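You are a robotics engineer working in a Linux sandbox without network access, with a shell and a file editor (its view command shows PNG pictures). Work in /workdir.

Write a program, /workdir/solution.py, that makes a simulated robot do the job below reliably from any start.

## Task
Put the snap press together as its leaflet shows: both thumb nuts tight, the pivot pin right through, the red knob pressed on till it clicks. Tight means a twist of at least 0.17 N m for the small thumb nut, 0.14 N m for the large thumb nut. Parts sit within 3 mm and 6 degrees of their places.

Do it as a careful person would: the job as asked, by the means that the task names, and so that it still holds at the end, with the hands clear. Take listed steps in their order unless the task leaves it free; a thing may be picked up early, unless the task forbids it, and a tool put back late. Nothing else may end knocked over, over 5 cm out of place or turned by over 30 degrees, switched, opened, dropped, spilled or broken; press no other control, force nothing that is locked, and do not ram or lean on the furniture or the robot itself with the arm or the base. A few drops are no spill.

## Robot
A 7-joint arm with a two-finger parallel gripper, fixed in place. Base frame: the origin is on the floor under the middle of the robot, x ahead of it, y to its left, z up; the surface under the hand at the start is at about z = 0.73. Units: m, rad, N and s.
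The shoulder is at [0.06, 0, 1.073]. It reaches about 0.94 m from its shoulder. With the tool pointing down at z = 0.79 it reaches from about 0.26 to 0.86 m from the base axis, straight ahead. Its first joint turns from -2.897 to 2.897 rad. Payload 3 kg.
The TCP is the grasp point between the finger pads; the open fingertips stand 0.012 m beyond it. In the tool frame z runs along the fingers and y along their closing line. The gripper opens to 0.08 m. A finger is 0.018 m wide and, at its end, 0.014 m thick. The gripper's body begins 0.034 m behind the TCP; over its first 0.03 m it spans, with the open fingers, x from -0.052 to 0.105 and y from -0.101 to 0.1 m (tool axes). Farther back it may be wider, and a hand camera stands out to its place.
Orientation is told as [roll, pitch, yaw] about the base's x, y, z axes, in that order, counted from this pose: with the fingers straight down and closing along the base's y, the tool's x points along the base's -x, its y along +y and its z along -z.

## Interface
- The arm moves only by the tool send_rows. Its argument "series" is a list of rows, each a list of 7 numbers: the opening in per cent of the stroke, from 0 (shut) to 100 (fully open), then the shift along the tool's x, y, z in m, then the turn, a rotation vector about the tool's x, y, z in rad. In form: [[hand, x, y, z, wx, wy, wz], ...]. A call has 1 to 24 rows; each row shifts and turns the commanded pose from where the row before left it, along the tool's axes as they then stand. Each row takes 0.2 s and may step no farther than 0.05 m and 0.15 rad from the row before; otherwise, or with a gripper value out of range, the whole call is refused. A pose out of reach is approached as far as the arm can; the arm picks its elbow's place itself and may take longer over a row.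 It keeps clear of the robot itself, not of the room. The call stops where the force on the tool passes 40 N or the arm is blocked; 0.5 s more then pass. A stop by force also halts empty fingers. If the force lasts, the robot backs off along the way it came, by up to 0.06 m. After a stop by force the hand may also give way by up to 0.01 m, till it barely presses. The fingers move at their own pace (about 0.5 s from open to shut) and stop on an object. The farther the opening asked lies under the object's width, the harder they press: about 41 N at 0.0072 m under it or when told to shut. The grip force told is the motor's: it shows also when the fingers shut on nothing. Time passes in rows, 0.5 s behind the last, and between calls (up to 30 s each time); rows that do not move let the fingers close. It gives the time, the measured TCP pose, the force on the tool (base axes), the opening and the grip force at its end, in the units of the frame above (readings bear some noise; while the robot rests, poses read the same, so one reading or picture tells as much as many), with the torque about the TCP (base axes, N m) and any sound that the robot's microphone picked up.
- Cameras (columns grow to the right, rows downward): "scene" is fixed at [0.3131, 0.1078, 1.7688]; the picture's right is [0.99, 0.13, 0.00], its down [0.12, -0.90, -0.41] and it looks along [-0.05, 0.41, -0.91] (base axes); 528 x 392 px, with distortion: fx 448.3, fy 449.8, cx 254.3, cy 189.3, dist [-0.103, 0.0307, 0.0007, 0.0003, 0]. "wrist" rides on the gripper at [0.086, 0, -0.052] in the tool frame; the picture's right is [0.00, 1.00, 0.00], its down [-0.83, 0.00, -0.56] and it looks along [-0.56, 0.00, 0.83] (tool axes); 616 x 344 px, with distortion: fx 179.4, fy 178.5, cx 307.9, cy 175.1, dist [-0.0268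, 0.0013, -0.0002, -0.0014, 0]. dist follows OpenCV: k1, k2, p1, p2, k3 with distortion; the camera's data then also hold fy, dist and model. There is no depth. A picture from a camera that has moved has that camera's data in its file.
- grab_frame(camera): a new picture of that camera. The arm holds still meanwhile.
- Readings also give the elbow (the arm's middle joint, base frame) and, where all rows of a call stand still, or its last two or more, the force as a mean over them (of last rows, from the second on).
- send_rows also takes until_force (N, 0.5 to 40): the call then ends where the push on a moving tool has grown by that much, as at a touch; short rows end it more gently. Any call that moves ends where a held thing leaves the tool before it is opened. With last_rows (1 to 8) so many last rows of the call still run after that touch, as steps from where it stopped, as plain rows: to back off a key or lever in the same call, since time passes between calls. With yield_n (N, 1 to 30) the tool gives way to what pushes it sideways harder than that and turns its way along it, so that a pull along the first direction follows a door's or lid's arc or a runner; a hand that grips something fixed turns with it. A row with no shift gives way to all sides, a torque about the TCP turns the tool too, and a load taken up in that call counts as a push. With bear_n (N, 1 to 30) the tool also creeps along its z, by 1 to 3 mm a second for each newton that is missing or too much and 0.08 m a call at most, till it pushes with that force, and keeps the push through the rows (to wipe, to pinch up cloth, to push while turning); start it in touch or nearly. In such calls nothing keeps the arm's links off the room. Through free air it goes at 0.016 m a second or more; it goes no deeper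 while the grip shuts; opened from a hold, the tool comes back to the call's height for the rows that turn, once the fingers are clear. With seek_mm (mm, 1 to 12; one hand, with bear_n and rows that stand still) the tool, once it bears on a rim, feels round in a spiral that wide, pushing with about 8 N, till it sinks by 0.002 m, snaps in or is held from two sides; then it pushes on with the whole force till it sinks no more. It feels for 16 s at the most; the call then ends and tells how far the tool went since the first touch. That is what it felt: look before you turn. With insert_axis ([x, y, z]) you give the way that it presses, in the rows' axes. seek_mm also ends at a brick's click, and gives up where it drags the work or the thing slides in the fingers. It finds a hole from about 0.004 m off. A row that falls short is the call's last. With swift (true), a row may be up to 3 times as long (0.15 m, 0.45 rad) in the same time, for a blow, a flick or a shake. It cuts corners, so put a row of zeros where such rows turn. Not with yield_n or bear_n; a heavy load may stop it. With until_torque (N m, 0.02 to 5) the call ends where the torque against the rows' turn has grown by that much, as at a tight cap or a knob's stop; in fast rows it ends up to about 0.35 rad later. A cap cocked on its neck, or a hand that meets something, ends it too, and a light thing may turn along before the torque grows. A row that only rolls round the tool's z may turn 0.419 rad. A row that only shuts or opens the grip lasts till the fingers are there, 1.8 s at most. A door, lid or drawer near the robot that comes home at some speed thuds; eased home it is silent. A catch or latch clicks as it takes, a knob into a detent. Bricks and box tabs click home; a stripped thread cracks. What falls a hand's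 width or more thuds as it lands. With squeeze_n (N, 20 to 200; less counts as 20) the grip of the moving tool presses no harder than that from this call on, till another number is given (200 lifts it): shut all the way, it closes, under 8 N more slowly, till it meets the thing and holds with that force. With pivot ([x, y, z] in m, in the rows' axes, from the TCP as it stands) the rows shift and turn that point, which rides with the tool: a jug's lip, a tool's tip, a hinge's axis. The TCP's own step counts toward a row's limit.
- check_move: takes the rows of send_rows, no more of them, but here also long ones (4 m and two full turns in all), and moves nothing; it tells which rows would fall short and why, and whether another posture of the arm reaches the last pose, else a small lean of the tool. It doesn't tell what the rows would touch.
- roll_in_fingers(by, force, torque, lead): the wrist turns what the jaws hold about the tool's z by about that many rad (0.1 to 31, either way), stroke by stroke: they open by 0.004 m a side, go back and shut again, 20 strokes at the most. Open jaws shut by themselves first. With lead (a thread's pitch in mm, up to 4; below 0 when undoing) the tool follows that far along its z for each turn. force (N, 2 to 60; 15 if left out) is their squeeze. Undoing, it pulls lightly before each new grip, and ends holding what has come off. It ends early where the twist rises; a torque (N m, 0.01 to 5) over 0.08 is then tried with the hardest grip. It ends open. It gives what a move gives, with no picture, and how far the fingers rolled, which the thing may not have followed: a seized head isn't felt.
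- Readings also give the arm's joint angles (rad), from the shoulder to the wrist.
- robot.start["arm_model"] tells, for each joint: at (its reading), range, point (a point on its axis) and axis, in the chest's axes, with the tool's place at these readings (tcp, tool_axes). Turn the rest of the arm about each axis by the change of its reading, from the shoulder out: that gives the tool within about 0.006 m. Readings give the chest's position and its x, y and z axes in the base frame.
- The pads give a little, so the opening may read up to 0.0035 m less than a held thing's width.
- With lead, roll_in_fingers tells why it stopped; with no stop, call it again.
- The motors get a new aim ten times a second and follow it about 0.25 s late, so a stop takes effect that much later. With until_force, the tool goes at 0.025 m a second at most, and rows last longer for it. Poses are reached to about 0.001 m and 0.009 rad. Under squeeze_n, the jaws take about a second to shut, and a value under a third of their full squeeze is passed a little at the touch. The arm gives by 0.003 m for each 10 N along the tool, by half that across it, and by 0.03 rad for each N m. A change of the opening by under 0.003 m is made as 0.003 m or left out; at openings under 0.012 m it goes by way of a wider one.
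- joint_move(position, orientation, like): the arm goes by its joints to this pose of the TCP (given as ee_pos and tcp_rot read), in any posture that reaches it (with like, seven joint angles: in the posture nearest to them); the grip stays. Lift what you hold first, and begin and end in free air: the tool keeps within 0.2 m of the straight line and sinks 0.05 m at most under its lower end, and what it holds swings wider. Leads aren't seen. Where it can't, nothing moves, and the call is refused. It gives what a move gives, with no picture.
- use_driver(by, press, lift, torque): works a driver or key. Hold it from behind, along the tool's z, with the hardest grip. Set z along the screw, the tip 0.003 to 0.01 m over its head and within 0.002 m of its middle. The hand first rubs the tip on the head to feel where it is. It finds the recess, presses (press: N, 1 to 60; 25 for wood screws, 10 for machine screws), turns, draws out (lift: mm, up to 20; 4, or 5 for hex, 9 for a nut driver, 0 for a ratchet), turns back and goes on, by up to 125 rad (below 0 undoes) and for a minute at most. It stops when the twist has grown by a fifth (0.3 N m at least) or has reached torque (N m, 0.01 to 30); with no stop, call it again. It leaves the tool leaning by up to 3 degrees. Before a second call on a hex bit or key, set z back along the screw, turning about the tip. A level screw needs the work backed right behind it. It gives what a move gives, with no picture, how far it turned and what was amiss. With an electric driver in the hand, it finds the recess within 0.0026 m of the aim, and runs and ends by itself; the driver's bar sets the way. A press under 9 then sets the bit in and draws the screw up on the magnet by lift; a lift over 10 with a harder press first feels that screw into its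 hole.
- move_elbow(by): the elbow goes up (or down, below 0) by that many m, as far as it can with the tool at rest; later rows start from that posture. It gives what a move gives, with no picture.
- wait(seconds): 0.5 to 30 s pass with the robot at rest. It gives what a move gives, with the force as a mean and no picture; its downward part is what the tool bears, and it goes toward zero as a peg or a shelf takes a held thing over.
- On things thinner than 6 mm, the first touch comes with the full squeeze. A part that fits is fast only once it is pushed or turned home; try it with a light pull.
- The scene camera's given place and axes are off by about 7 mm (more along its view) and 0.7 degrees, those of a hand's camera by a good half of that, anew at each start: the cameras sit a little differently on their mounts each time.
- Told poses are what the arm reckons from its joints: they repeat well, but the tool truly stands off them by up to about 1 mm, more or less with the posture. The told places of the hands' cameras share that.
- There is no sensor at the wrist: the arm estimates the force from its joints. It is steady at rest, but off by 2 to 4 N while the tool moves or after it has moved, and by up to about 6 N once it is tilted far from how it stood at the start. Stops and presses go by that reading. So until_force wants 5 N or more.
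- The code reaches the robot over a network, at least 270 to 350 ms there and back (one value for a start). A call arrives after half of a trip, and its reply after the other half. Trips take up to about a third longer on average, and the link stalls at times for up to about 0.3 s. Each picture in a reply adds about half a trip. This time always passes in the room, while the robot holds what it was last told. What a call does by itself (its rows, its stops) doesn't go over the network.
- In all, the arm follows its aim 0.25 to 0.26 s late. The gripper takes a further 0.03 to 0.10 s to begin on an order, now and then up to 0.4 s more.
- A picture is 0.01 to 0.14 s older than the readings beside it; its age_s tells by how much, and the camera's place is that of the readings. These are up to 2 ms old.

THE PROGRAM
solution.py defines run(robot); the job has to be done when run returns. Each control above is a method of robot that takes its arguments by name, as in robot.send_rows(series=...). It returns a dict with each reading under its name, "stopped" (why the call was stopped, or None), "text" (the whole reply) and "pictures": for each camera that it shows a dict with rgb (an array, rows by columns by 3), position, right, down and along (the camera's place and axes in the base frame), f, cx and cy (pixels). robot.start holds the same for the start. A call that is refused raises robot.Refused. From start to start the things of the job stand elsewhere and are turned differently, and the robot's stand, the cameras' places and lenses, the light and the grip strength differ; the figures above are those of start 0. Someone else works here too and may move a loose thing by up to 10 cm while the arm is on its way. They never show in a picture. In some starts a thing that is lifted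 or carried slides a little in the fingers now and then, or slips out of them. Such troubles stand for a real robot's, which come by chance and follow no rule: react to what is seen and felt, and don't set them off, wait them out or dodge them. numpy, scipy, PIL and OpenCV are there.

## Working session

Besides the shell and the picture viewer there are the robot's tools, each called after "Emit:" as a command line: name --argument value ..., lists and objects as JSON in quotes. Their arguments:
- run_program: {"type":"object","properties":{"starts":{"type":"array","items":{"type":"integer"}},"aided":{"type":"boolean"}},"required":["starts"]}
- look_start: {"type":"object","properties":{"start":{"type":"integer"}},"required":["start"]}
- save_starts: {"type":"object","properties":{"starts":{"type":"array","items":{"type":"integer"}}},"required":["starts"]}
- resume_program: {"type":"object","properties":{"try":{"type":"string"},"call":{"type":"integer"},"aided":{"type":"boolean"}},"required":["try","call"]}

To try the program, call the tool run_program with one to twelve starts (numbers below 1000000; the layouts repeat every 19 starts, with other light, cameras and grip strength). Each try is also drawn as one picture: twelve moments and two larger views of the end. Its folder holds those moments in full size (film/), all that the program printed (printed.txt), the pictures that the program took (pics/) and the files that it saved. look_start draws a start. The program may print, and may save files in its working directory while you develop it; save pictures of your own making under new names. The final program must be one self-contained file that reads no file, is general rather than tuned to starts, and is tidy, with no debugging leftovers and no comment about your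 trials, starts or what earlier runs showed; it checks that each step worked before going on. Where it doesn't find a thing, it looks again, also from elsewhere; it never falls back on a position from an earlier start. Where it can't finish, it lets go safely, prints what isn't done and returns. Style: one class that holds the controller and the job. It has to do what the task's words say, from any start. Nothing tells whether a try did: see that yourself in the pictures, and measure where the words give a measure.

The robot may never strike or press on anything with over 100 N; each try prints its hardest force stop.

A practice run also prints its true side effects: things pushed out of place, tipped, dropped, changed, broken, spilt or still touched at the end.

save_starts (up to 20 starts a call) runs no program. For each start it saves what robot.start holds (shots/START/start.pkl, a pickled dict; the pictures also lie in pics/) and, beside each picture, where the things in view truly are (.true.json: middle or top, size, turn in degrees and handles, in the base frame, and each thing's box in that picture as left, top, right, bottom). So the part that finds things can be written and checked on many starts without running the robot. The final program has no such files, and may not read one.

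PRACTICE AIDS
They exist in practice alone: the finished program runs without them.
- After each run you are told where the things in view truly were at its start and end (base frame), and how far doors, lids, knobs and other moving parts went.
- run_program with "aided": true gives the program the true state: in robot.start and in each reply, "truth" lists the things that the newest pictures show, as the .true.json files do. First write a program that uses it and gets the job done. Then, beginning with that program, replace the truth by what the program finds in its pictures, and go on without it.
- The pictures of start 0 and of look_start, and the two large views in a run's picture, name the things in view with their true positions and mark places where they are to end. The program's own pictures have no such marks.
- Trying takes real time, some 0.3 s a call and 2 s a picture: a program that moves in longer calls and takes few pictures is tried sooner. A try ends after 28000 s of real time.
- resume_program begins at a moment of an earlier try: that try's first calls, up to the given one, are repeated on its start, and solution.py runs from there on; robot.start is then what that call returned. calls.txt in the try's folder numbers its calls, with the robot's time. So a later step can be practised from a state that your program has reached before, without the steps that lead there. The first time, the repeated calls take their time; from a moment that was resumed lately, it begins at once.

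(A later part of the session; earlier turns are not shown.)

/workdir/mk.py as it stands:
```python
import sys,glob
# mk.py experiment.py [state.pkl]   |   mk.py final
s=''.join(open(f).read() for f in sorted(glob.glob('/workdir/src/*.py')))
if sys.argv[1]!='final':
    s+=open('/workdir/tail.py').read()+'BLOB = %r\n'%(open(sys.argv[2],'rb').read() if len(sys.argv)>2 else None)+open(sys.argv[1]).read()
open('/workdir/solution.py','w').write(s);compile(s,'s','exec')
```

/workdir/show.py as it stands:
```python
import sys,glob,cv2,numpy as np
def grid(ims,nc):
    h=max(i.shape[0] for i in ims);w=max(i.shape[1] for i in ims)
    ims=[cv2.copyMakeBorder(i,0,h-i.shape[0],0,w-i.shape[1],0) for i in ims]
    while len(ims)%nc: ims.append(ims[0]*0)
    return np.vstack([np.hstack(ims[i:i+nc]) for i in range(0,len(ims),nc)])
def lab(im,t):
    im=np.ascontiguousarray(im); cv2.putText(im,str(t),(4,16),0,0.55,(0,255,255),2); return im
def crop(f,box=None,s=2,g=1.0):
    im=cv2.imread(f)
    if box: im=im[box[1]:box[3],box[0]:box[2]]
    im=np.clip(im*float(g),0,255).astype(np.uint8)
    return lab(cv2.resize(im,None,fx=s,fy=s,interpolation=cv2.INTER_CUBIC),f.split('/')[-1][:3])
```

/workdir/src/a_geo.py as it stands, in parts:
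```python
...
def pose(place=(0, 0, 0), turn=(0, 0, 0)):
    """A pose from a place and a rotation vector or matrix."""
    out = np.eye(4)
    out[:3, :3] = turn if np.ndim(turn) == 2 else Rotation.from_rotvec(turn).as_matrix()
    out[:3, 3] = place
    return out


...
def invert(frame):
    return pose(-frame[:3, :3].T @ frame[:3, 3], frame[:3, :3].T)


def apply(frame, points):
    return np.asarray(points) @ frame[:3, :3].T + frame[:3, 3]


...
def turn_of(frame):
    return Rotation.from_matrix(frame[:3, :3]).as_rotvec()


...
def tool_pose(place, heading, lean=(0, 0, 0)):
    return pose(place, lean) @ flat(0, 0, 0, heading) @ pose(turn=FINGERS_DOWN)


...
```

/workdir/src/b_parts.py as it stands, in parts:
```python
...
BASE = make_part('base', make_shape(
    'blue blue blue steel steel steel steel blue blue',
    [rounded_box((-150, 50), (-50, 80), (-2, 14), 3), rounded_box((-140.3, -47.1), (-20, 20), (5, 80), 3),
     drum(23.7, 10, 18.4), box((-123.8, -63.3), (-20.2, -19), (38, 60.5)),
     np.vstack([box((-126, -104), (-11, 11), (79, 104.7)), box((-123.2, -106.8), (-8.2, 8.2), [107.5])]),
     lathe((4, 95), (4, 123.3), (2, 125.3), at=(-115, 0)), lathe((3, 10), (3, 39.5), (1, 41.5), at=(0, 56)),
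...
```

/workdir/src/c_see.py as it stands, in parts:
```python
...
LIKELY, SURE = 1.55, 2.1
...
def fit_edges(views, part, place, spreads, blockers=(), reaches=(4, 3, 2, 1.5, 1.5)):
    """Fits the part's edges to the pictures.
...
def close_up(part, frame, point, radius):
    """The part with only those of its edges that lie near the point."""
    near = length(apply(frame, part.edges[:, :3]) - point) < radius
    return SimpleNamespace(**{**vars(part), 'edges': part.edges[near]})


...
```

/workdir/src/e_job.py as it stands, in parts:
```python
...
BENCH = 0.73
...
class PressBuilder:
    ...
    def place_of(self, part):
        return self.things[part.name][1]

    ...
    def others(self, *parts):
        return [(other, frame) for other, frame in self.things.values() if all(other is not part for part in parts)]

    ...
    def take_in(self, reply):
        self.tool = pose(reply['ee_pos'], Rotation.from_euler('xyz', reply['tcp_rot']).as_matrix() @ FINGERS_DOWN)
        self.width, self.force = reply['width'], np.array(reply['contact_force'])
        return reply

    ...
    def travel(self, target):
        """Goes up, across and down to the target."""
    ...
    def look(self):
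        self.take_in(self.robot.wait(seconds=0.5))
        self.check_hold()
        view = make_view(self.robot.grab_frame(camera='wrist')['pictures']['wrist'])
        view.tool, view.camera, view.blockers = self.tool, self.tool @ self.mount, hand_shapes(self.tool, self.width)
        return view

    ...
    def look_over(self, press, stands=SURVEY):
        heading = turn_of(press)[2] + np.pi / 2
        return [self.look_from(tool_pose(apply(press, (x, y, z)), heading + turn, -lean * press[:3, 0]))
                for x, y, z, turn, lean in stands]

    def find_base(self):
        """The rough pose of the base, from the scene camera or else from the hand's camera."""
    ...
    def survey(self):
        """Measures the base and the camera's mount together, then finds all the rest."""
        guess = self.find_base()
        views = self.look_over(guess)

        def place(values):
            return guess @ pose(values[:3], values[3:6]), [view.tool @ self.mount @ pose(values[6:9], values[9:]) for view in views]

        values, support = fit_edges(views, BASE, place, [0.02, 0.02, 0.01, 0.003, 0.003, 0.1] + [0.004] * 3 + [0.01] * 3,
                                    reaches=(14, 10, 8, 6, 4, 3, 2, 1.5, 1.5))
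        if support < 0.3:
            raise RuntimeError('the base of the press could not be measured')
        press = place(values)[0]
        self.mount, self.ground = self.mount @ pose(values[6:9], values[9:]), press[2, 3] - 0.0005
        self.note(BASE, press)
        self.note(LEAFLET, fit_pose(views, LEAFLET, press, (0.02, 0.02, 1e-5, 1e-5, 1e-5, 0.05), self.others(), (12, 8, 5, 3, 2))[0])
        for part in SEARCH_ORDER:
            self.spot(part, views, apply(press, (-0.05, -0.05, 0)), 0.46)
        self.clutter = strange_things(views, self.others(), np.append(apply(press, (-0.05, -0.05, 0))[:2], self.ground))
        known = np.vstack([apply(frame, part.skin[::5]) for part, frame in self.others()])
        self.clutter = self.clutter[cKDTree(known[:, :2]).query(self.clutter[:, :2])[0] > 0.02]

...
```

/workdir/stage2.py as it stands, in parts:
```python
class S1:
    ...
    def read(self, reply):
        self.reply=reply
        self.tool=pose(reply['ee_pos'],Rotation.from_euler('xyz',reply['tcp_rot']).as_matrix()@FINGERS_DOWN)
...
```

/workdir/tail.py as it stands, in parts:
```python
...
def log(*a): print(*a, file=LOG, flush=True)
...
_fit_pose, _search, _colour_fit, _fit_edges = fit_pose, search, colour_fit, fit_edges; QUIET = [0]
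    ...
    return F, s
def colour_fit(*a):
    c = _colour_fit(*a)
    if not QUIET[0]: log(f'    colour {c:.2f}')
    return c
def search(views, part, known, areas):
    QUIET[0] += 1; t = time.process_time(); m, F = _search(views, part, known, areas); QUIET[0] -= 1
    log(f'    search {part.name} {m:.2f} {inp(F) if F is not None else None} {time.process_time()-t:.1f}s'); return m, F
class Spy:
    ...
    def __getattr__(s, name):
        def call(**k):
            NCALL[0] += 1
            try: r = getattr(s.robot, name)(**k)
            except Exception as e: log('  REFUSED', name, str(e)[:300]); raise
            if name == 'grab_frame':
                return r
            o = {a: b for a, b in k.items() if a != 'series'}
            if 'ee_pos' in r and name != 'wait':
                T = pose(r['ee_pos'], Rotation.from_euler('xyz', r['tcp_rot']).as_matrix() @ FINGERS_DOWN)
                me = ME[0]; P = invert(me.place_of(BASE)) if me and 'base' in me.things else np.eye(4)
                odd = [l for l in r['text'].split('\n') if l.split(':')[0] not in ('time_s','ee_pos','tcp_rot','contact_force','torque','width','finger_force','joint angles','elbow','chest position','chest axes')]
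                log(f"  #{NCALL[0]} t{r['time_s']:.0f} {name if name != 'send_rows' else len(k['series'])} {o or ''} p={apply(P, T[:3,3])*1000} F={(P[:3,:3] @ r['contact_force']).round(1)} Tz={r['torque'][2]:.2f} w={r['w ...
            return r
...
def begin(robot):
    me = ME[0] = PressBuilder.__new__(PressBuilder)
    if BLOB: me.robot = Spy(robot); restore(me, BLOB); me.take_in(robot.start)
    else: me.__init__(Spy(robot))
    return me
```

```bash
cd /workdir; cut -c1-260 runs/009_start12/log.txt | tail -n +11 | head -120; ls runs/009_start12 | head -8
```

```text
    fit leaflet s=0.52 d(tool)=[ 3.54 -4.63  2.07] r=[-1.4  0.5  3.6] -> [-20.15   1.31  -0.04][ 0.  -0.  -3.9]
    search press head 2.49 [-266.6    37.98   -0.99][-0.2 -0.  20.9] 1.2s
    search hem guide 2.83 [-178.98 -173.56   -0.56][-0.2 -0.1  7.2] 1.1s
    search large thumb nut 2.91 [  66.59 -182.73   -0.01][-0.2  0.  90.1] 0.4s
    search palm knob 2.71 [ 89.5  -23.4   -0.42][-0.2  0.  90.1] 0.4s
    search press lever 2.58 [218.63 -96.92   0.02][ -0.   -0.2 -94.1] 1.3s
    search die holder 2.80 [ -94.98 -150.11   -0.15][-0.2  0.  90.1] 0.5s
    search pivot pin 2.32 [222.19 -10.94  29.92][-56.9  76.4  56.5] 2.3s
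    search small thumb nut 2.84 [-231.18  -95.72   -0.76][-0.2  0.  90.1] 0.5s
    search lower die 2.75 [-289.49 -165.89   -0.64][-0.2  0.  90.1] 0.5s
    search press ram 2.29 [132.33 -95.82  -0.08][-0.2  0.  90.1] 0.7s
    search return spring 2.58 [-112.01  -93.01   -0.5 ][-0.2  0.  90.1] 0.5s
 plan die holder: cost 0.66 w36 hold [ 1.78 -1.03 20.68] goal [-0.  0. 14.][ 0.  0. 30.] lean 10 heading 90 (0.8s)
== pick die holder  state 28
  #29 t64 17  p=[ -93.29 -147.04   61.99] F=[-3.9 -0.4 -1.3] Tz=0.10 w=46.0  
    fit die holder s=0.92 d(tool)=[-1.52 -0.36  0.19] r=[ 0. -0. -0.] -> [ -96.06 -151.27   -0.07][-0.2  0.1 90.1]
    colour 0.86
  #32 t67 2  p=[ -94.85 -149.69   45.29] F=[-4.7  0.3  0.9] Tz=0.11 w=46.0  
  #33 t69 2  p=[ -94.85 -149.69   45.29] F=[-4.6  0.2  0.8] Tz=0.11 w=46.0  
  #34 t70 2  p=[ -95.35 -148.49   46.19] F=[-3.2  0.5 -2.2] Tz=0.13 w=46.0  
  #35 t71 2  p=[ -94.95 -149.59   45.29] F=[-3.   1.3 -2.5] Tz=0.12 w=46.0  
  #36 t72 2  p=[ -94.95 -149.59   45.19] F=[-2.9  1.4 -2.5] Tz=0.12 w=46.0  
  #37 t75 8 {'until_force': 7} p=[ -95.2  -149.65   21.19] F=[-2.  -1.1  1.2] Tz=0.18 w=46.0  
    fit die holder s=0.77 d(tool)=[ 0.34  0.1  -0.69] r=[ 0.  -0.1 -0. ] -> [ -95.76 -150.93    0.54][-0.2  0.2 90.1]
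    colour 0.78
  #40 t78 2  p=[ -95.4  -148.75   21.99] F=[-1.6  0.3 -2.3] Tz=0.17 w=46.0  
  #41 t80 2  p=[ -94.7  -149.55   20.79] F=[-0.3  0.1 -1.7] Tz=0.12 w=46.0  
  #42 t81 2  p=[ -95.1  -148.65   21.59] F=[-1.8 -1.2 -2.1] Tz=0.09 w=46.0  
  #43 t82 2  p=[ -93.8  -149.05   20.59] F=[-2.7  0.8 -3.4] Tz=0.13 w=46.0  
  #44 t83 2  p=[ -94.6  -149.45   21.69] F=[-2.5  0.2 -2. ] Tz=0.13 w=46.0  
  #45 t85 3  p=[ -94.7  -149.45   21.69] F=[-2.7  0.2 -2.2] Tz=0.12 w=34.3  mean force: [0.31, 2.66, -2.03] joints allow a turn about the tool's z of: [5.411, -1.745]
  #46 t86 3  p=[ -95.56 -149.17   51.49] F=[-1.6 -1.2 -3.7] Tz=0.13 w=34.1  
== insert die holder  state 46
  #47 t91 17  p=[ 2.9  -0.2  64.63] F=[-2.9 -0.8 -1.2] Tz=0.04 w=34.1  
    fit die holder s=0.70 d(tool)=[0.08 0.02 0.85] r=[ 0.  -2.6 -0. ] -> [ 0.28 -0.19 43.31][ 1.1  2.7 30. ]
    fit base s=0.73 d(tool)=[-0.87  0.31 -0.1 ] r=[-0. -0. -0.] -> [-0.84 -0.29  0.25][-0.  0.  0.]
  #50 t94 2  p=[ 1.03 -0.75 48.62] F=[-4.3 -0.7 -2.1] Tz=0.01 w=34.1  
  #51 t95 2  p=[ 0.73  0.05 48.82] F=[-2.7 -0.9 -3. ] Tz=-0.01 w=34.1  
  #52 t97 2  p=[ 0.73 -0.04 49.52] F=[-2.4 -0.9 -3.7] Tz=-0.02 w=34.1  
  #53 t98 2  p=[ 0.33  0.05 48.42] F=[-2.8 -0.6 -2.1] Tz=-0.04 w=34.1  
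  #54 t99 2  p=[ 0.93 -0.94 48.82] F=[-2.   0.6 -2.7] Tz=-0.03 w=34.1  
    fit die holder s=0.75 d(tool)=[ 0.14 -0.14 -0.08] r=[-0.  -0.1  0. ] -> [-0.55 -0.82 27.07][ 0.1  0.3 30.1]
    fit base s=0.75 d(tool)=[-0.9   0.25 -0.22] r=[ 0.  -0.  -0.1] -> [-0.86 -0.19  0.32][0.  0.  0.1]
  #57 t103 2  p=[ 0.54 -0.06 44.02] F=[-3.3  0.4 -1.2] Tz=-0.07 w=34.1  
  #58 t104 2  p=[ 0.44 -0.26 43.52] F=[-3.   1.3 -0.8] Tz=-0.03 w=34.1  
  #59 t105 2  p=[ 0.64 -0.46 44.22] F=[-3.5  1.5 -2.1] Tz=0.03 w=34.1  
  #60 t106 2  p=[ 0.84 -0.46 43.82] F=[-2.  2. -1.] Tz=0.07 w=34.1  
  #61 t108 2  p=[-0.16 -0.46 43.82] F=[-3.1 -0.4 -2. ] Tz=-0.05 w=34.1  
  #62 t110 6 {'until_force': 8} p=[ 0.36  0.02 36.02] F=[-4.1 -0.7  0.6] Tz=0.09 w=34.1 stopped in row 6: the force on the tool changed by as much as was asked; the commanded pose now lies on the row's line, as far along as the tool got joints allow a turn abo
LEFT die holder 0.14380695092773174 [-0.19 -0.33 -0.12][-0.1 -0.1 -0.2]
  #63 t112 3  p=[ 0.26  0.02 36.02] F=[-4.1 -0.1  0.4] Tz=0.08 w=43.9  mean force: [-0.18, 4.09, 0.4] joints allow a turn about the tool's z of: [4.363, -2.443]
  #64 t113 3  p=[ 0.08 -0.29 70.52] F=[-4.   0.1  0.2] Tz=-0.11 w=43.9  
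    fit die holder s=0.89 d(tool)=[0.75 0.06 0.21] r=[ 0.2 -0.5 -0. ] -> [-0.41  0.09 14.16][ 0.3  0.5 30.3]
 plan lower die: cost 0.96 w14 hold [ 1.52  1.52 26.71] goal [-1.05  0.12 22.46][-0.   0.1  0.3] lean 10 heading -45 (0.7s)
== pick lower die  state 66
  #67 t120 17  p=[-290.37 -165.31   66.31] F=[-2.6  0.5 -1.8] Tz=0.16 w=23.9  
    fit lower die s=0.74 d(tool)=[ 0.41 -0.11  0.09] r=[-0. -0. -0.] -> [-289.11 -166.11   -0.66][-0.2  0.  90.1]
    colour 0.87
  #70 t123 2  p=[-291.04 -164.35   50.8 ] F=[-4.2  0.2 -2.1] Tz=0.27 w=23.9  
  #71 t125 2  p=[-291.04 -164.35   50.8 ] F=[-4.1  0.1 -2.1] Tz=0.27 w=23.9  
  #72 t126 2  p=[-290.94 -164.35   50.8 ] F=[-3.2 -0.4 -1.8] Tz=0.26 w=23.9  
  #73 t127 2  p=[-290.74 -164.65   52.01] F=[-3.4 -0.1 -1. ] Tz=0.22 w=23.9  
  #74 t129 2  p=[-290.94 -164.45   51.  ] F=[-1.5  0.6 -1.4] Tz=0.17 w=23.9  
  #75 t131 8 {'until_force': 7} p=[-290.09 -164.51   26.11] F=[-2.3  2.   1.8] Tz=0.06 w=23.9  
    fit lower die s=0.75 d(tool)=[-0.36  0.14 -0.09] r=[ 0. -0.  0.] -> [-289.48 -165.94   -0.64][-0.2  0.  90.1]
    colour 0.93
  #78 t134 2  p=[-291.19 -164.01   26.  ] F=[-2.3  0.3  1.2] Tz=0.05 w=23.9  
  #79 t136 2  p=[-291.19 -164.51   26.  ] F=[-2.7  0.2 -0.5] Tz=0.08 w=23.9  
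  #80 t137 3  p=[-291.19 -164.61   25.7 ] F=[-2.6 -0.  -0.6] Tz=0.08 w=12.7  mean force: [0.02, 2.62, -0.54] joints allow a turn about the tool's z of: [2.967, -4.014]
  #81 t139 3  p=[-290.95 -164.84   55.81] F=[-3.5  0.2 -1.5] Tz=0.02 w=12.7  
== insert lower die  state 81
  #82 t144 21  p=[ 0.45  2.15 85.61] F=[-4.7  0.3  0.2] Tz=0.01 w=12.7  
    fit lower die s=0.88 d(tool)=[ 0.02 -0.14 -0.9 ] r=[-0.   0.4 -0. ] -> [-0.98  0.63 59.7 ][-0.1  0.4  0.5]
    fit die holder s=0.82 d(tool)=[-1.02 -1.36 -0.22] r=[-0.  0. -0.] -> [ 0.64 -0.09 14.5 ][-0.   0.1 30.3]
  #85 t147 2  p=[ 1.79  0.8  65.72] F=[-1.9 -0.5 -1.2] Tz=0.12 w=12.7  
  #86 t148 2  p=[ 2.19  2.1  66.92] F=[-2.2 -1.1 -2.6] Tz=0.02 w=12.7  
  #87 t150 2  p=[ 1.79  1.1  65.92] F=[-3.   0.1 -1.8] Tz=0.15 w=12.7  
  #88 t151 2  p=[ 1.79  1.   65.82] F=[-3.1  0.1 -1.8] Tz=0.14 w=12.7  
  #89 t152 2  p=[ 1.89  1.1  67.02] F=[-2.2  0.5 -2.4] Tz=0.10 w=12.7  
    fit lower die s=0.80 d(tool)=[ 0.11 -0.1   0.01] r=[0.  0.7 0. ] -> [ 0.45 -0.45 41.09][-0.2  0.7  0.1]
    fit die holder s=0.79 d(tool)=[-0.65 -1.29 -0.18] r=[-0.  0. -0.] -> [ 0.32 -0.32 14.52][-0.   0.1 30.3]
  #92 t156 2  p=[ 1.6   1.99 61.42] F=[-2.1 -0.  -0.4] Tz=0.15 w=12.7  
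  #93 t157 2  p=[ 2.1   0.99 61.42] F=[-3.5  0.9 -0.8] Tz=0.13 w=12.7  
  #94 t158 2  p=[ 1.6   1.69 61.22] F=[-3.1 -0.5 -1.3] Tz=0.13 w=12.7  
  #95 t160 2  p=[ 1.3   0.79 61.32] F=[-1.8 -0.2 -0.7] Tz=0.13 w=12.7  
  #96 t161 2  p=[ 1.4   0.69 61.32] F=[-1.9 -0.2 -0.9] Tz=0.13 w=12.7  
  #97 t164 9 {'until_force': 8} p=[ 1.03  0.95 48.62] F=[-4.5 -2.3  4.1] Tz=0.13 w=12.7  
LEFT lower die 0.255653988220284 [ 0.51  0.18 -0.17][0.  0.3 0.1]
  #98 t166 3  p=[ 1.03  0.85 48.72] F=[-4.3 -0.9 -0.8] Tz=0.12 w=22.9  mean force: [-0.91, 4.34, -0.64] joints allow a turn about the tool's z of: [1.92, -4.712]
  #99 t167 3  p=[ 1.76  1.04 82.02] F=[-1.3 -0.7 -1.4] Tz=0.08 w=22.9  
    fit lower die s=0.80 d(tool)=[-0.74 -0.08  0.3 ] r=[-0.4 -0.  -0.1] -> [ 0.27 -0.14 22.37][0.1 0.6 0.2]
 plan hem guide: cost 1.15 w30 hold [ 0.    4.31 19.1 ] goal [ 0. 56. 14.][-0.  0. -0.] lean 10 heading 0 (0.2s)
== pick hem guide  state 101
  #102 t173 15  p=[-179.25 -169.37   59.66] F=[-2.5 -0.1  1. ] Tz=0.14 w=39.8  
    fit hem guide s=0.96 d(tool)=[-0.49 -0.05 -0.03] r=[-0.  -0.1 -0. ] -> [-179.01 -173.05   -0.62][-0.1 -0.1  7.3]
    colour 0.97
  #105 t176 2  p=[-179.82 -168.71   43.06] F=[-1.2  0.7 -0.3] Tz=0.06 w=39.8  
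  #106 t178 2  p=[-179.82 -168.71   43.16] F=[-1.1  0.8 -0.3] Tz=0.05 w=39.8  
  #107 t179 2  p=[-179.72 -168.71   43.56] F=[-1.4 -0.7 -0.7] Tz=0.07 w=39.8  
  #108 t180 2  p=[-179.62 -168.61   43.46] F=[-1.2 -0.8 -0.7] Tz=0.07 w=39.8  
  #109 t182 2  p=[-179.52 -168.41   43.36] F=[-1.3 -1.  -0.8] Tz=0.11 w=39.8  
  #110 t184 8 {'until_force': 7} p=[-179.37 -168.57   19.36] F=[-1.6  0.1  0.6] Tz=0.18 w=39.8  
    fit hem guide s=0.94 d(tool)=[0.07 0.1  0.02] r=[-0.  -0.1  0.1] -> [-179.09 -173.1    -0.61][ 0.1 -0.1  7.2]
    colour 0.97
  #113 t187 2  p=[-179.37 -168.58   18.26] F=[-1.4  0.3 -0.6] Tz=0.18 w=39.8  
  #114 t189 2  p=[-180.26 -169.18   18.16] F=[-0.2 -1.2 -1.4] Tz=0.16 w=39.8  
  #115 t190 2  p=[-179.27 -168.68   18.36] F=[-1.6 -1.  -2.8] Tz=0.17 w=39.8  
  #116 t191 2  p=[-179.37 -168.78   18.46] F=[-1.2 -0.3 -2.5] Tz=0.20 w=39.8  
  #117 t192 2  p=[-180.36 -169.08   18.06] F=[-1.  -0.6 -2.3] Tz=0.19 w=39.8  
  #118 t194 3  p=[-180.36 -168.88   18.06] F=[-0.9  0.3 -2.2] Tz=0.18 w=29.1  mean force: [0.08, 0.93, -2.12] joints allow a turn about the tool's z of: [2.618, -4.538]
  #119 t196 3  p=[-180.23 -169.9    48.16] F=[-2.5 -0.5 -2.5] Tz=0.04 w=29.1  
== insert hem guide  state 119
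  #120 t200 16  p=[ 1.47 59.95 86.27] F=[-2.4 -1.2 -0.5] Tz=0.20 w=29.1  
    fit hem guide s=0.81 d(tool)=[-0.01 -0.09  0.11] r=[ 0.1 -0.6 -0.1] -> [ 1.35 55.84 67.29][ 0.8  0.2 -0.2]
    fit base s=0.67 d(tool)=[-0.38 -0.16 -0.09] r=[0. 0. 0.] -> [0.16 0.38 0.03][-0. -0. -0.]
  #123 t203 2  p=[ 0.5  60.81 68.97] F=[-2.9  1.1 -0.6] Tz=0.14 w=29.1  
  #124 t204 2  p=[-0.3  60.2  68.77] F=[-2.3  1.2 -1.1] Tz=0.12 w=29.1  
  #125 t206 2  p=[ 0.5  61.71 69.86] F=[-1.9 -0.4 -0.8] Tz=0.07 w=29.1  
  #126 t207 2  p=[-0.1  60.2  68.47] F=[-1.1 -0.6 -0.6] Tz=0.10 w=29.1  
  #127 t208 2  p=[ 0.1  60.91 69.96] F=[-3.7  1.8 -1.7] Tz=0.02 w=29.1  
calls.txt
film
film.png
log.txt
pics
printed.txt
solution.py
state_0028.pkl
```

```bash
cd /workdir; cut -c1-200 runs/009_start1/log.txt | grep -v "^  #[0-9]* t[0-9]* 2  p" | sed -n '1,12p;20,44p'; tail -n 8 runs/009_start12/log.txt | cut -c1-200; grep -n "send_rows" runs/009_start12/calls.txt | sed -n '14,16p' | cut -c1-400
```

```text
    search base 2.00 [680.57 -37.13 732.05][  0.   -0.  -89.8] 1.5s
  #2 t4 8  p=[ 481.2 -257.5  951.9] F=[-1.1  0.8  0.1] Tz=0.00 w=80.1  
  #5 t9 7  p=[480.5   2.3 953. ] F=[-0.6  0.2 -0.2] Tz=0.07 w=80.1  
  #8 t13 9  p=[478.5 262.1 953.2] F=[-0.8 -0.6  0.4] Tz=0.01 w=80.1  
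  #11 t19 15  p=[679.7  21.9 901.3] F=[0.  0.8 1.3] Tz=0.15 w=80.1  
  #14 t24 11  p=[680.8   2.9 902.2] F=[-0.2  0.9 -0.5] Tz=0.02 w=80.1  
  #17 t30 13  p=[680.2  23.1 902.1] F=[0.3 0.4 0.9] Tz=-0.01 w=80.1  
  #20 t36 18  p=[598.9 262.1 971.3] F=[0.7 0.  1.2] Tz=0.01 w=80.1  
  #23 t40 7  p=[600.5   3.3 972.9] F=[0.8 2.1 0.8] Tz=-0.15 w=80.1  
  #26 t44 7  p=[ 601.2 -257.4  972.6] F=[1.  1.7 0.8] Tz=-0.06 w=80.1  
    fit leaflet s=0.76 d(tool)=[ 6.26 13.98  0.48] r=[-0.2  0.1  0.4] -> [13.5   0.93 -0.04][-0.   0.  -0.4]
    search press head 2.18 [-482.93  -20.67    0.81][  0.3  -0.  114. ] 1.0s
    search lower die 2.45 [ -60.19 -180.45   -0.72][ 0.2  0.1 90. ] 0.5s
    search press ram 2.12 [230.99 -88.69  -1.44][ 0.3  0.1 90. ] 1.3s
    search return spring 2.17 [90.44 95.06 -0.71][ 0.2  0.1 90. ] 0.5s
 plan die holder: cost 0.32 w36 hold [ 0.  0. 21.] goal [ 0. -0. 14.][ -0.  -0. 120.] lean 0 heading -270 (0.8s)
== pick die holder  state 28
  #29 t64 24  p=[-267.11   41.57   61.63] F=[-1.3  0.7  0.5] Tz=0.02 w=45.8  
  #30 t65 1  p=[-267.11   41.47   60.73] F=[-0.8  0.6  0.8] Tz=-0.05 w=45.8  mean force: [0.65, 0.73, 0.91] joints allow a turn about the tool's z of: [3.142, -3.491]
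    fit die holder s=0.79 d(tool)=[-0.29  0.33  0.12] r=[-0. -0. -0.] -> [-267.58   41.37    0.38][ 0.3  0.1 90. ]
    colour 0.85
  #38 t76 8 {'until_force': 7} p=[-267.95   41.43   21.63] F=[-0.3 -0.1  2.6] Tz=0.01 w=45.8  
    fit die holder s=0.72 d(tool)=[-0.4   0.03  0.14] r=[ 0.  -0.1 -0. ] -> [-267.95   41.56    0.24][ 0.3  0.1 90. ]
    colour 0.84
  #46 t86 3  p=[-267.35   40.84   21.43] F=[-0.9 -0.   0.2] Tz=-0.07 w=35.7  mean force: [0.15, 0.93, 0.16] joints allow a turn about the tool's z of: [3.142, -3.491]
  #47 t88 3  p=[-266.84   40.49   51.02] F=[-0.6  1.6 -1.6] Tz=-0.09 w=35.7  
== insert die holder  state 47
  #48 t92 18  p=[-0.36  1.86 66.23] F=[-1.1  0.3  0.2] Tz=0.06 w=35.7  
    fit die holder s=0.53 d(tool)=[-0.09  0.41 -0.16] r=[ 0.  -0.2 -0. ] -> [-0.37  1.11 45.78][ -0.2   0.1 120.3]
    fit base s=0.23 d(tool)=[-0.4   0.35 -0.29] r=[ 0.  -0.  -0.1] -> [-0.38 -0.28  0.29][0.  0.  0.1]
    fit die holder s=0.51 d(tool)=[-0.16  0.06 -0.11] r=[ 0.  -0.6 -0. ] -> [-0.57 -0.97 27.19][  0.7   0.4 119.9]
    fit base s=0.23 d(tool)=[-0.42  0.25 -0.12] r=[ 0. -0. -0.] -> [-0.41 -0.22  0.12][0. 0. 0.]
  #63 t111 6 {'until_force': 8} p=[-0.05  0.4  40.62] F=[-1.2  0.1  0.6] Tz=0.07 w=35.7 stopped in row 4: the force on the tool changed by as much as was asked; the commanded pose now lies on the row'
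LEFT die holder 5.7664303450858805 [ 0.34 -0.15 -5.76][0.  0.2 0.1]
  #64 t112 3  p=[-0.05  0.4  40.72] F=[-1.2  0.7  0.1] Tz=0.07 w=45.5  mean force: [0.53, 1.17, 0.21] joints allow a turn about the tool's z of: [4.189, -2.618]
  #65 t114 3  p=[-0.72 -0.16 75.42] F=[-0.3 -0.1 -2.3] Tz=-0.07 w=45.5  
    fit die holder s=0.36 d(tool)=[ 0.51  0.02 -1.7 ] r=[-0.6 -1.6 -0. ] -> [ 0.14 -0.18 21.6 ][  1.2   1.5 119.9]
  #168 t272 2  p=[ 0.72 54.99 63.68] F=[-2.3  1.3 -3. ] Tz=0.02 w=23.7  
  #169 t273 2  p=[-0.88 55.49 63.48] F=[-2.9  0.3 -1.4] Tz=-0.03 w=23.7  
  #170 t275 2  p=[ 0.92 55.19 63.38] F=[-3.4  0.1 -0.2] Tz=-0.04 w=23.7  
  #171 t276 2  p=[-0.28 54.79 63.28] F=[-2.7  0.1 -1.2] Tz=-0.12 w=23.7  
  #172 t277 2  p=[ 0.12 54.69 63.08] F=[-2.6 -0.3 -0.4] Tz=-0.02 w=23.7  
  #173 t280 12 {'until_force': 8} p=[-0.05 56.06 50.48] F=[-0.9 -0.4  1.3] Tz=0.09 w=23.7 stopped in row 9: the force on the tool changed by as much as was asked; the commanded pose now lies on the ro
LEFT small thumb nut 6.029522779503561 [-0.91  0.21 -6.05][-0.2  0.   0. ]
== end state 173
35:35 71.2 s send_rows
36:36 72.4 s send_rows
37:37 74.9 s send_rows
```

```bash
cd /workdir; cat > tl.py <<'E'
import sys,glob,cv2,numpy as np
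from show import grid
# tl.py run_dir from to [cols]
d=sys.argv[1];a,b=int(sys.argv[2]),int(sys.argv[3])
fs=[f for f in sorted(glob.glob(d+'/tile_*.jpg')) if a<=int(f.split('_')[-2])<=b]
cv2.imwrite('/workdir/v/a.png',grid([cv2.imread(f) for f in fs],int(sys.argv[4]) if len(sys.argv)>4 else 5));print(len(fs))
E
python3 tl.py runs/009_start1 28 66; python3 - <<'E'
from show import *
import glob
fs=sorted(glob.glob('/workdir/runs/009_start1/pics/*wrist.png'));print([f[-13:-10] for f in fs])
a=cv2.imread('/workdir/v/a.png');b=grid([crop(f,(108,44,508,344),1.85,1.3) for f in (fs[12],fs[14])],2)
cv2.imwrite('/workdir/v/a.png',np.vstack([a[:,:1480],b[:,:1480]]))
E
```

```text
7
['000', '005', '008', '012', '016', '020', '024', '028', '032', '035', '040', '050', '063', '071', '083', '087', '096', '102', '111', '122', '126', '135', '146', '154', '165', '169', '178', '190', '193']
```

View /workdir/v/a.png

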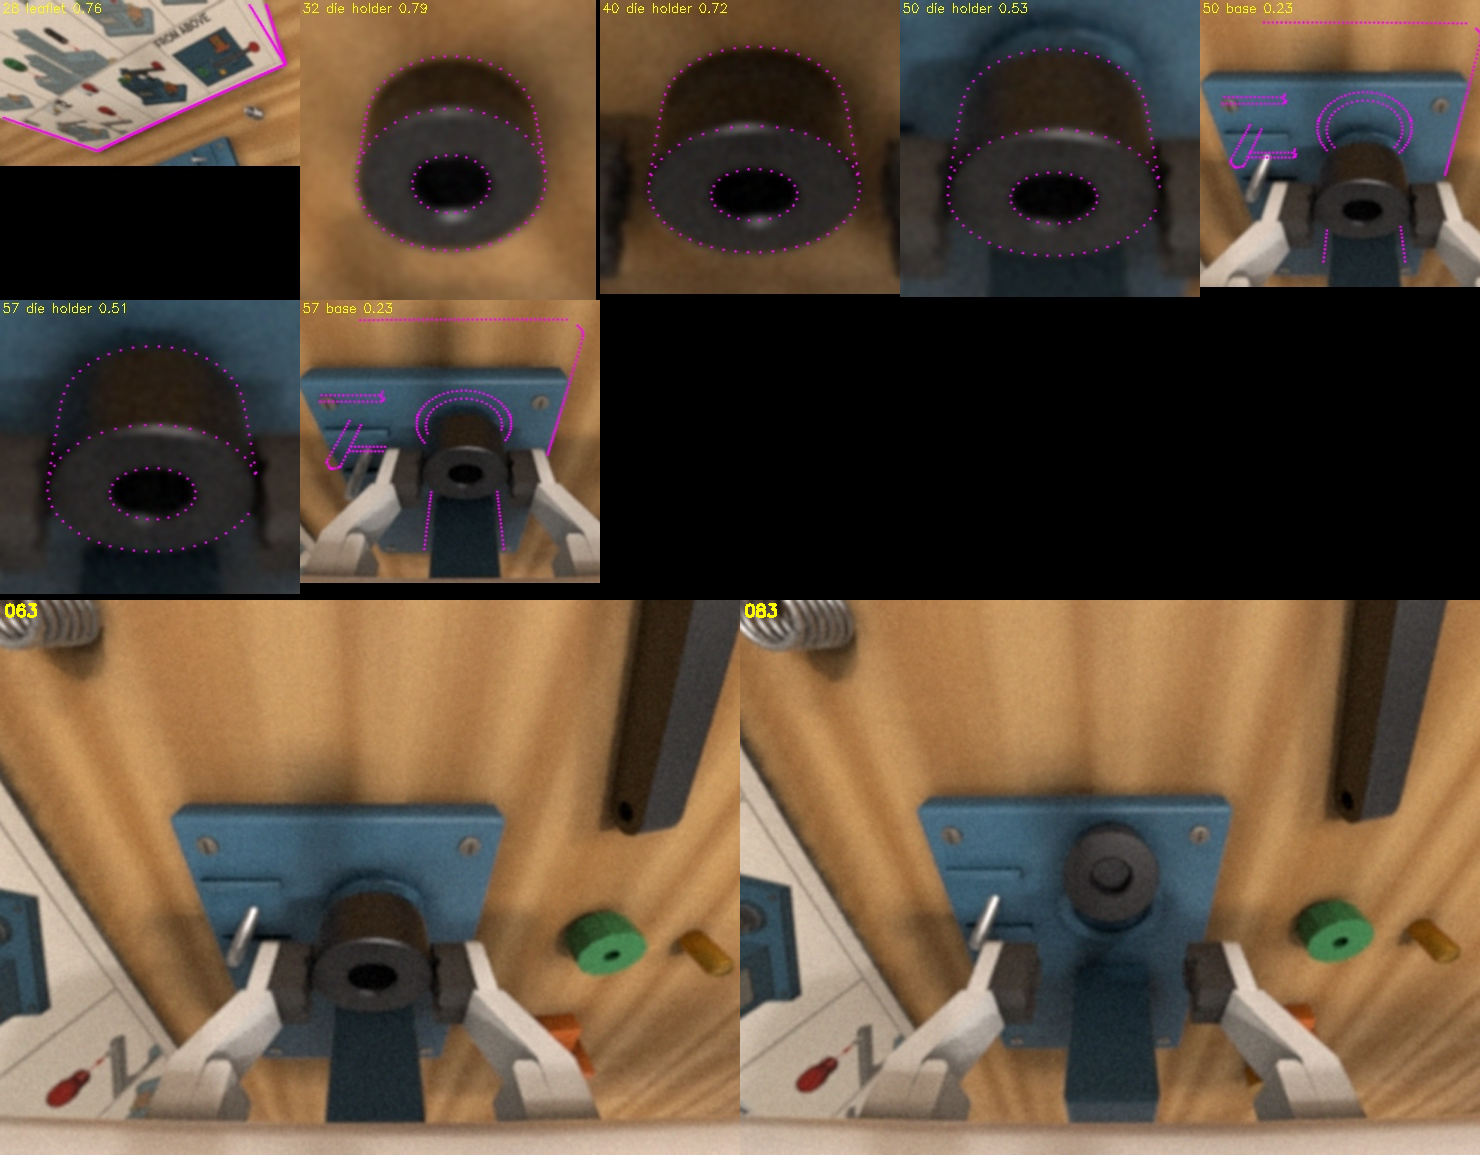

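```bash
cd /workdir; python3 - <<'E'
s=open('src/e_job.py').read()
s=s.replace('''        guess = self.find_base()
        views = self.look_over(guess)
''','''        guess = self.find_base()
        views = self.look_over(guess)
        merit, guess = search(views, BASE, [], [(np.append(apply(guess, BASE.middle)[:2], BENCH), 0.08)])
        if merit < LIKELY:
            raise RuntimeError('the base of the press is not where it seemed to be')
''').replace("[0.02, 0.02, 0.01, 0.003, 0.003, 0.1] + [0.004] * 3 + [0.01] * 3,\n                                    reaches=(14, 10, 8, 6, 4, 3, 2, 1.5, 1.5))","[0.005] * 3 + [0.003, 0.003, 0.03] + [0.004] * 3 + [0.01] * 3,\n                                    reaches=(6, 5, 4, 3, 2, 1.5, 1.5))").replace('''        if support < 0.3:
            raise RuntimeError('the base of the press could not be measured')
''','').replace("values, support = fit_edges(views, BASE","values, _ = fit_edges(views, BASE")
open('src/e_job.py','w').write(s)
s=open('tail.py').read()
s=s.replace("def colour_fit(*a):","def fit_edges(views, part, place, spreads, *a, **k):\n    v, s = _fit_edges(views, part, place, spreads, *a, **k)\n    if len(spreads) > 6: log(f'    bundle {s:.2f}', (v * 1000).round(1))\n    return v, s\ndef colour_fit(*a):")
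s=s.replace("if l.split(':')[0] not in ('time_s',","if l.split(':')[0] not in ('mean force',\"joints allow a turn about the tool's z of\",'time_s',").replace("{r['stopped'] or ''} {' '.join(odd)[:400] if (r['stopped'] or name != 'send_rows' or 'seek_mm' in o or len(odd) > 1) else ''}","{(r['stopped'] or '').split('; the commanded pose now')[0].replace('the force on the tool changed by as much as was asked','TOUCH')} {' '.join(l for l in odd if l != r['stopped'] and l != 'stopped: %s' % r['stopped'])[:400]}")
open('tail.py','w').write(s)
E
cat > x2.py <<'E'
def run(robot):
    me = begin(robot)
    me.survey()
    P = me.place_of(BASE); h = turn_of(P)[2] + np.pi
    G = tool_pose(apply(P, (0, 0, .07)), h)
    me.travel(G)
    C = [G.copy()]
    def rows(*rs, **o):
        r = me.take_in(robot.send_rows(series=[[100, *map(float, x)] for x in rs], **o))
        for x in rs: C[0] = C[0] @ pose(x[:3], x[3:])
        e = invert(C[0]) @ me.tool
        return f'{(e[:3,3]*1000).round(1)}{(turn_of(e)*1000).round(0)}'
    def eye():
        v = me.look(); near = close_up(BASE, P, apply(P, (0, 0, .014)), .07)
        F, s = _fit_pose([v], near, P, (.0015, .0015, .0005, .001, .001, .003), me.others(BASE))
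        e = invert(C[0]) @ me.tool
        return f' | rest {(e[:3,3]*1000).round(1)} base {((apply(F,(0,0,.014))-apply(P,(0,0,.014))) @ G[:3,:3]*1000).round(2)}'
    Z = np.zeros(6)
    log('zero', [rows(Z) for _ in range(3)], eye())
    for ax in range(3):
        for sg in (1, -1):
            d = Z.copy(); d[ax] = sg * .0003
            log('steps', ax, sg, *[rows(d, Z).split('][')[0] + ']' for _ in range(7)], eye())
    for ax in range(3):
        for sg in (1, -1):
            for n, size in ((1, .01), (5, .002)):
                d = Z.copy(); d[ax] = sg * .01; rows(-d, Z); d[ax] = sg * size
                log('come', ax, sg, n, rows(*[d] * n, Z), eye())
    for amp in (.002, .001):
        for k in range(2):
            d = Z.copy(); d[:3] = [(.005, -.005, .005), (-.005, .005, -.005)][k]; rows(d, Z); rows(-d, Z)
            w = [np.r_[np.array([1, 1, 1]) * amp * (-.6) ** i, 0, 0, 0] for i in range(5)] + [Z]
            log('dither', amp, rows(*np.diff([Z] + w, axis=0), Z), eye())
E
python3 mk.py x2.py
```

```text
(no output)
```

Emit:
run_program --starts '[1]'

```text
start 1: the program ran to its end; ended at 230 s after 156 calls; force stops 0; side effects: none; picture: runs/010_start1/film.png
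truly, at the start (base frame, m): die holder middle [0.717, 0.227, 0.74], turned 112.0 degrees; lower die middle [0.495, 0.02, 0.741], turned -108.0 degrees; hem guide middle [0.547, 0.121, 0.743], turned -173.0 degrees; press head middle [0.599, 0.418, 0.774], turned 24.0 degrees; return spring middle [0.77, -0.131, 0.743], turned 149.0 degrees; press ram middle [0.586, -0.271, 0.772], turned 3.0 degrees; press lever middle [0.589, -0.14, 0.745], turned -76.0 degrees; pivot pin middle [0.685, -0.293, 0.76], turned -106.0 degrees; small thumb nut middle [0.548, 0.196, 0.739], turned -113.0 degrees; large thumb nut middle [0.555, 0.013, 0.739], turned 112.0 degrees; palm knob middle [0.442, -0.212, 0.743], turned -117.0 degrees; cone holder middle [0.535, -0.46, 0.75], turned -90.0 degrees; cone holder middle [0.535, -0.528, 0.75], turned -90.0 degrees; cone holder middle [0.535, -0.596, 0.75], turned -90.0 degrees; cone seat middle [0.635, -0.49, 0.735], turned -90.0 degrees; cone seat middle [0.68, -0.412, 0.735], turned -90.0 degrees
truly, at the end (base frame, m): die holder middle [0.717, 0.227, 0.74], turned 112.0 degrees; lower die middle [0.495, 0.02, 0.741], turned -108.0 degrees; hem guide middle [0.547, 0.121, 0.743], turned -173.0 degrees; press head middle [0.599, 0.418, 0.774], turned 24.0 degrees; return spring middle [0.77, -0.131, 0.743], turned 149.0 degrees; press ram middle [0.586, -0.271, 0.772], turned 3.0 degrees; press lever middle [0.589, -0.14, 0.745], turned -76.0 degrees; pivot pin middle [0.685, -0.293, 0.76], turned -106.0 degrees; small thumb nut middle [0.548, 0.196, 0.739], turned -113.0 degrees; large thumb nut middle [0.555, 0.013, 0.739], turned 112.0 degrees; snap press leaflet middle [0.918, 0.01, 0.863], turned -90.0 degrees; tool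 stand middle [0.691, -0.268, 0.753], turned -106.0 degrees; cone seat middle [0.68, -0.412, 0.735], turned -90.0 degrees; cone seat middle [0.77, -0.412, 0.735], turned -90.0 degrees
```

```bash
cd /workdir; grep -v "^  #" runs/010_start1/log.txt | grep -v "search [^b]" | cut -c1-230
```

```text
    search base 2.00 [680.57 -37.13 732.05][  0.   -0.  -89.8] 1.5s
    search base 2.12 [675.22 -15.29 730.58][  0.3   0.5 -89.6] 1.1s
    bundle 0.76 [-0.4 -0.3  0.   1.1 -8.3 -7.1  1.2 -0.4 -2.4 -3.  -1.7  1.7]
    fit leaflet s=0.52 d(tool)=[ 0.74 -2.25  0.6 ] r=[-0.1  0.   0.3] -> [-3.47  1.13  0.01][-0.   0.  -0.4]
zero ['[-0.5 -0.2 -0.7][ 3. -3. -1.]', '[-0.5 -0.2 -0.6][ 3. -3. -1.]', '[-0.5 -0.2 -0.6][ 3. -3. -1.]']  | rest [-0.5 -0.2 -0.6] base [-0.7   0.68  1.29]
steps 0 1 [-0.8 -0.2 -0.6] [ 0.  -0.6 -0.7] [-0.3 -0.7 -0.7] [-0.6 -0.7 -0.7] [-0.6  0.3 -0.7] [ 0.   0.1 -0.3] [-0.3 -0.  -0.4]  | rest [-0.3 -0.  -0.4] base [-0.55  0.45  1.25]
steps 0 -1 [ 0.  -0.  -0.4] [ 0.3 -0.  -0.4] [-0.2  0.5 -0.6] [ 0.1  0.5 -0.6] [-0.1 -0.5 -0.5] [-0.8 -0.2 -0.6] [-0.5 -0.2 -0.5]  | rest [-0.5 -0.2 -0.5] base [-0.83  0.7   1.4 ]
steps 1 1 [-0.5 -0.5 -0.5] [-0.1  0.2 -0.6] [-0.2 -0.  -0.5] [-0.2 -0.4 -0.5] [-0.1 -0.7 -0.5] [-0.6  0.1 -0.7] [-0.6 -0.2 -0.6]  | rest [-0.6 -0.2 -0.6] base [-0.71  0.51  1.23]
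steps 1 -1 [-0.6  0.1 -0.6] [-0.7  0.4 -0.6] [-0.2 -0.2 -0.8] [-0.2  0.1 -0.8] [-0.6 -0.2 -0.6] [-0.6 -0.  -0.7] [-0.6  0.3 -0.7]  | rest [-0.6  0.4 -0.7] base [-0.77  0.73  1.17]
steps 2 1 [-0.6  0.3 -1. ] [-0.7  0.1 -0.4] [-0.6  0.1 -0.8] [-0.6  0.2 -1.1] [-0.6  0.2 -1.4] [-0.7  0.4 -0.4] [-0.7  0.3 -0.8]  | rest [-0.7  0.3 -0.8] base [-0.69  0.55  1.08]
steps 2 -1 [-0.7  0.4 -0.5] [-0.7  0.4 -0.2] [-0.3  0.1 -0.9] [-0.4  0.1 -0.5] [-0.4  0.1 -0.2] [-0.3  0.2 -1. ] [-0.4  0.2 -0.6]  | rest [-0.4  0.2 -0.7] base [-0.64  0.56  1.35]
come 0 1 1 [-0.7 -0.2 -0.4][ 3. -3. -1.]  | rest [-0.8 -0.2 -0.4] base [-0.9   0.55  1.47]
come 0 1 5 [-0.4 -0.4 -0.6][ 3. -3. -1.]  | rest [-0.4 -0.4 -0.6] base [-0.62  0.59  1.16]
come 0 -1 1 [-0.9 -0.6 -0.7][ 3. -2. -1.]  | rest [-0.8 -0.6 -0.7] base [-0.92  0.48  1.28]
come 0 -1 5 [-0.5  0.3 -0.7][ 3. -3. -1.]  | rest [-0.4  0.3 -0.6] base [-0.8   0.63  1.27]
come 1 1 1 [-0.3 -0.  -0.4][ 3. -3. -1.]  | rest [-0.5 -0.  -0.4] base [-0.85  0.7   1.26]
come 1 1 5 [-0.2 -0.8 -0.7][ 3. -3. -1.]  | rest [-0.2 -0.8 -0.6] base [-0.43  0.42  1.03]
come 1 -1 1 [-0.3 -0.  -0.3][ 3. -3. -1.]  | rest [-0.3  0.1 -0.3] base [-0.49  0.65  1.07]
come 1 -1 5 [-0.6  0.2 -0.4][ 3. -3. -1.]  | rest [-0.6  0.2 -0.4] base [-0.68  0.58  1.21]
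come 2 1 1 [-0.3 -0.2 -1. ][ 3. -3. -1.]  | rest [-0.3 -0.2 -1.1] base [-0.75  0.66  1.25]
come 2 1 5 [-0.2 -0.1 -1. ][ 3. -3. -1.]  | rest [-0.2 -0.1 -1.2] base [-0.81  0.56  1.18]
come 2 -1 1 [-0.2 -0.  -0.6][ 3. -3. -1.]  | rest [-0.4 -0.1 -0.5] base [-0.76  0.6   1.47]
come 2 -1 5 [-0.5 -0.  -1. ][ 3. -3. -1.]  | rest [-0.7 -0.  -0.9] base [-0.98  0.73  1.38]
dither 0.002 [ 0.1 -0.4 -0.8][ 3. -3. -1.]  | rest [ 0.1 -0.4 -0.8] base [-0.2   0.36  1.03]
dither 0.002 [-0.3 -0.6 -0.7][ 3. -3. -1.]  | rest [-0.3 -0.6 -0.8] base [-0.61  0.61  1.16]
dither 0.001 [-0.4 -0.3 -0.8][ 3. -3. -1.]  | rest [-0.4 -0.3 -0.8] base [-0.8   0.6   1.34]
dither 0.001 [-0.6 -0.2 -1. ][ 3. -3. -1.]  | rest [-0.5 -0.2 -1. ] base [-0.84  0.69  1.37]
```

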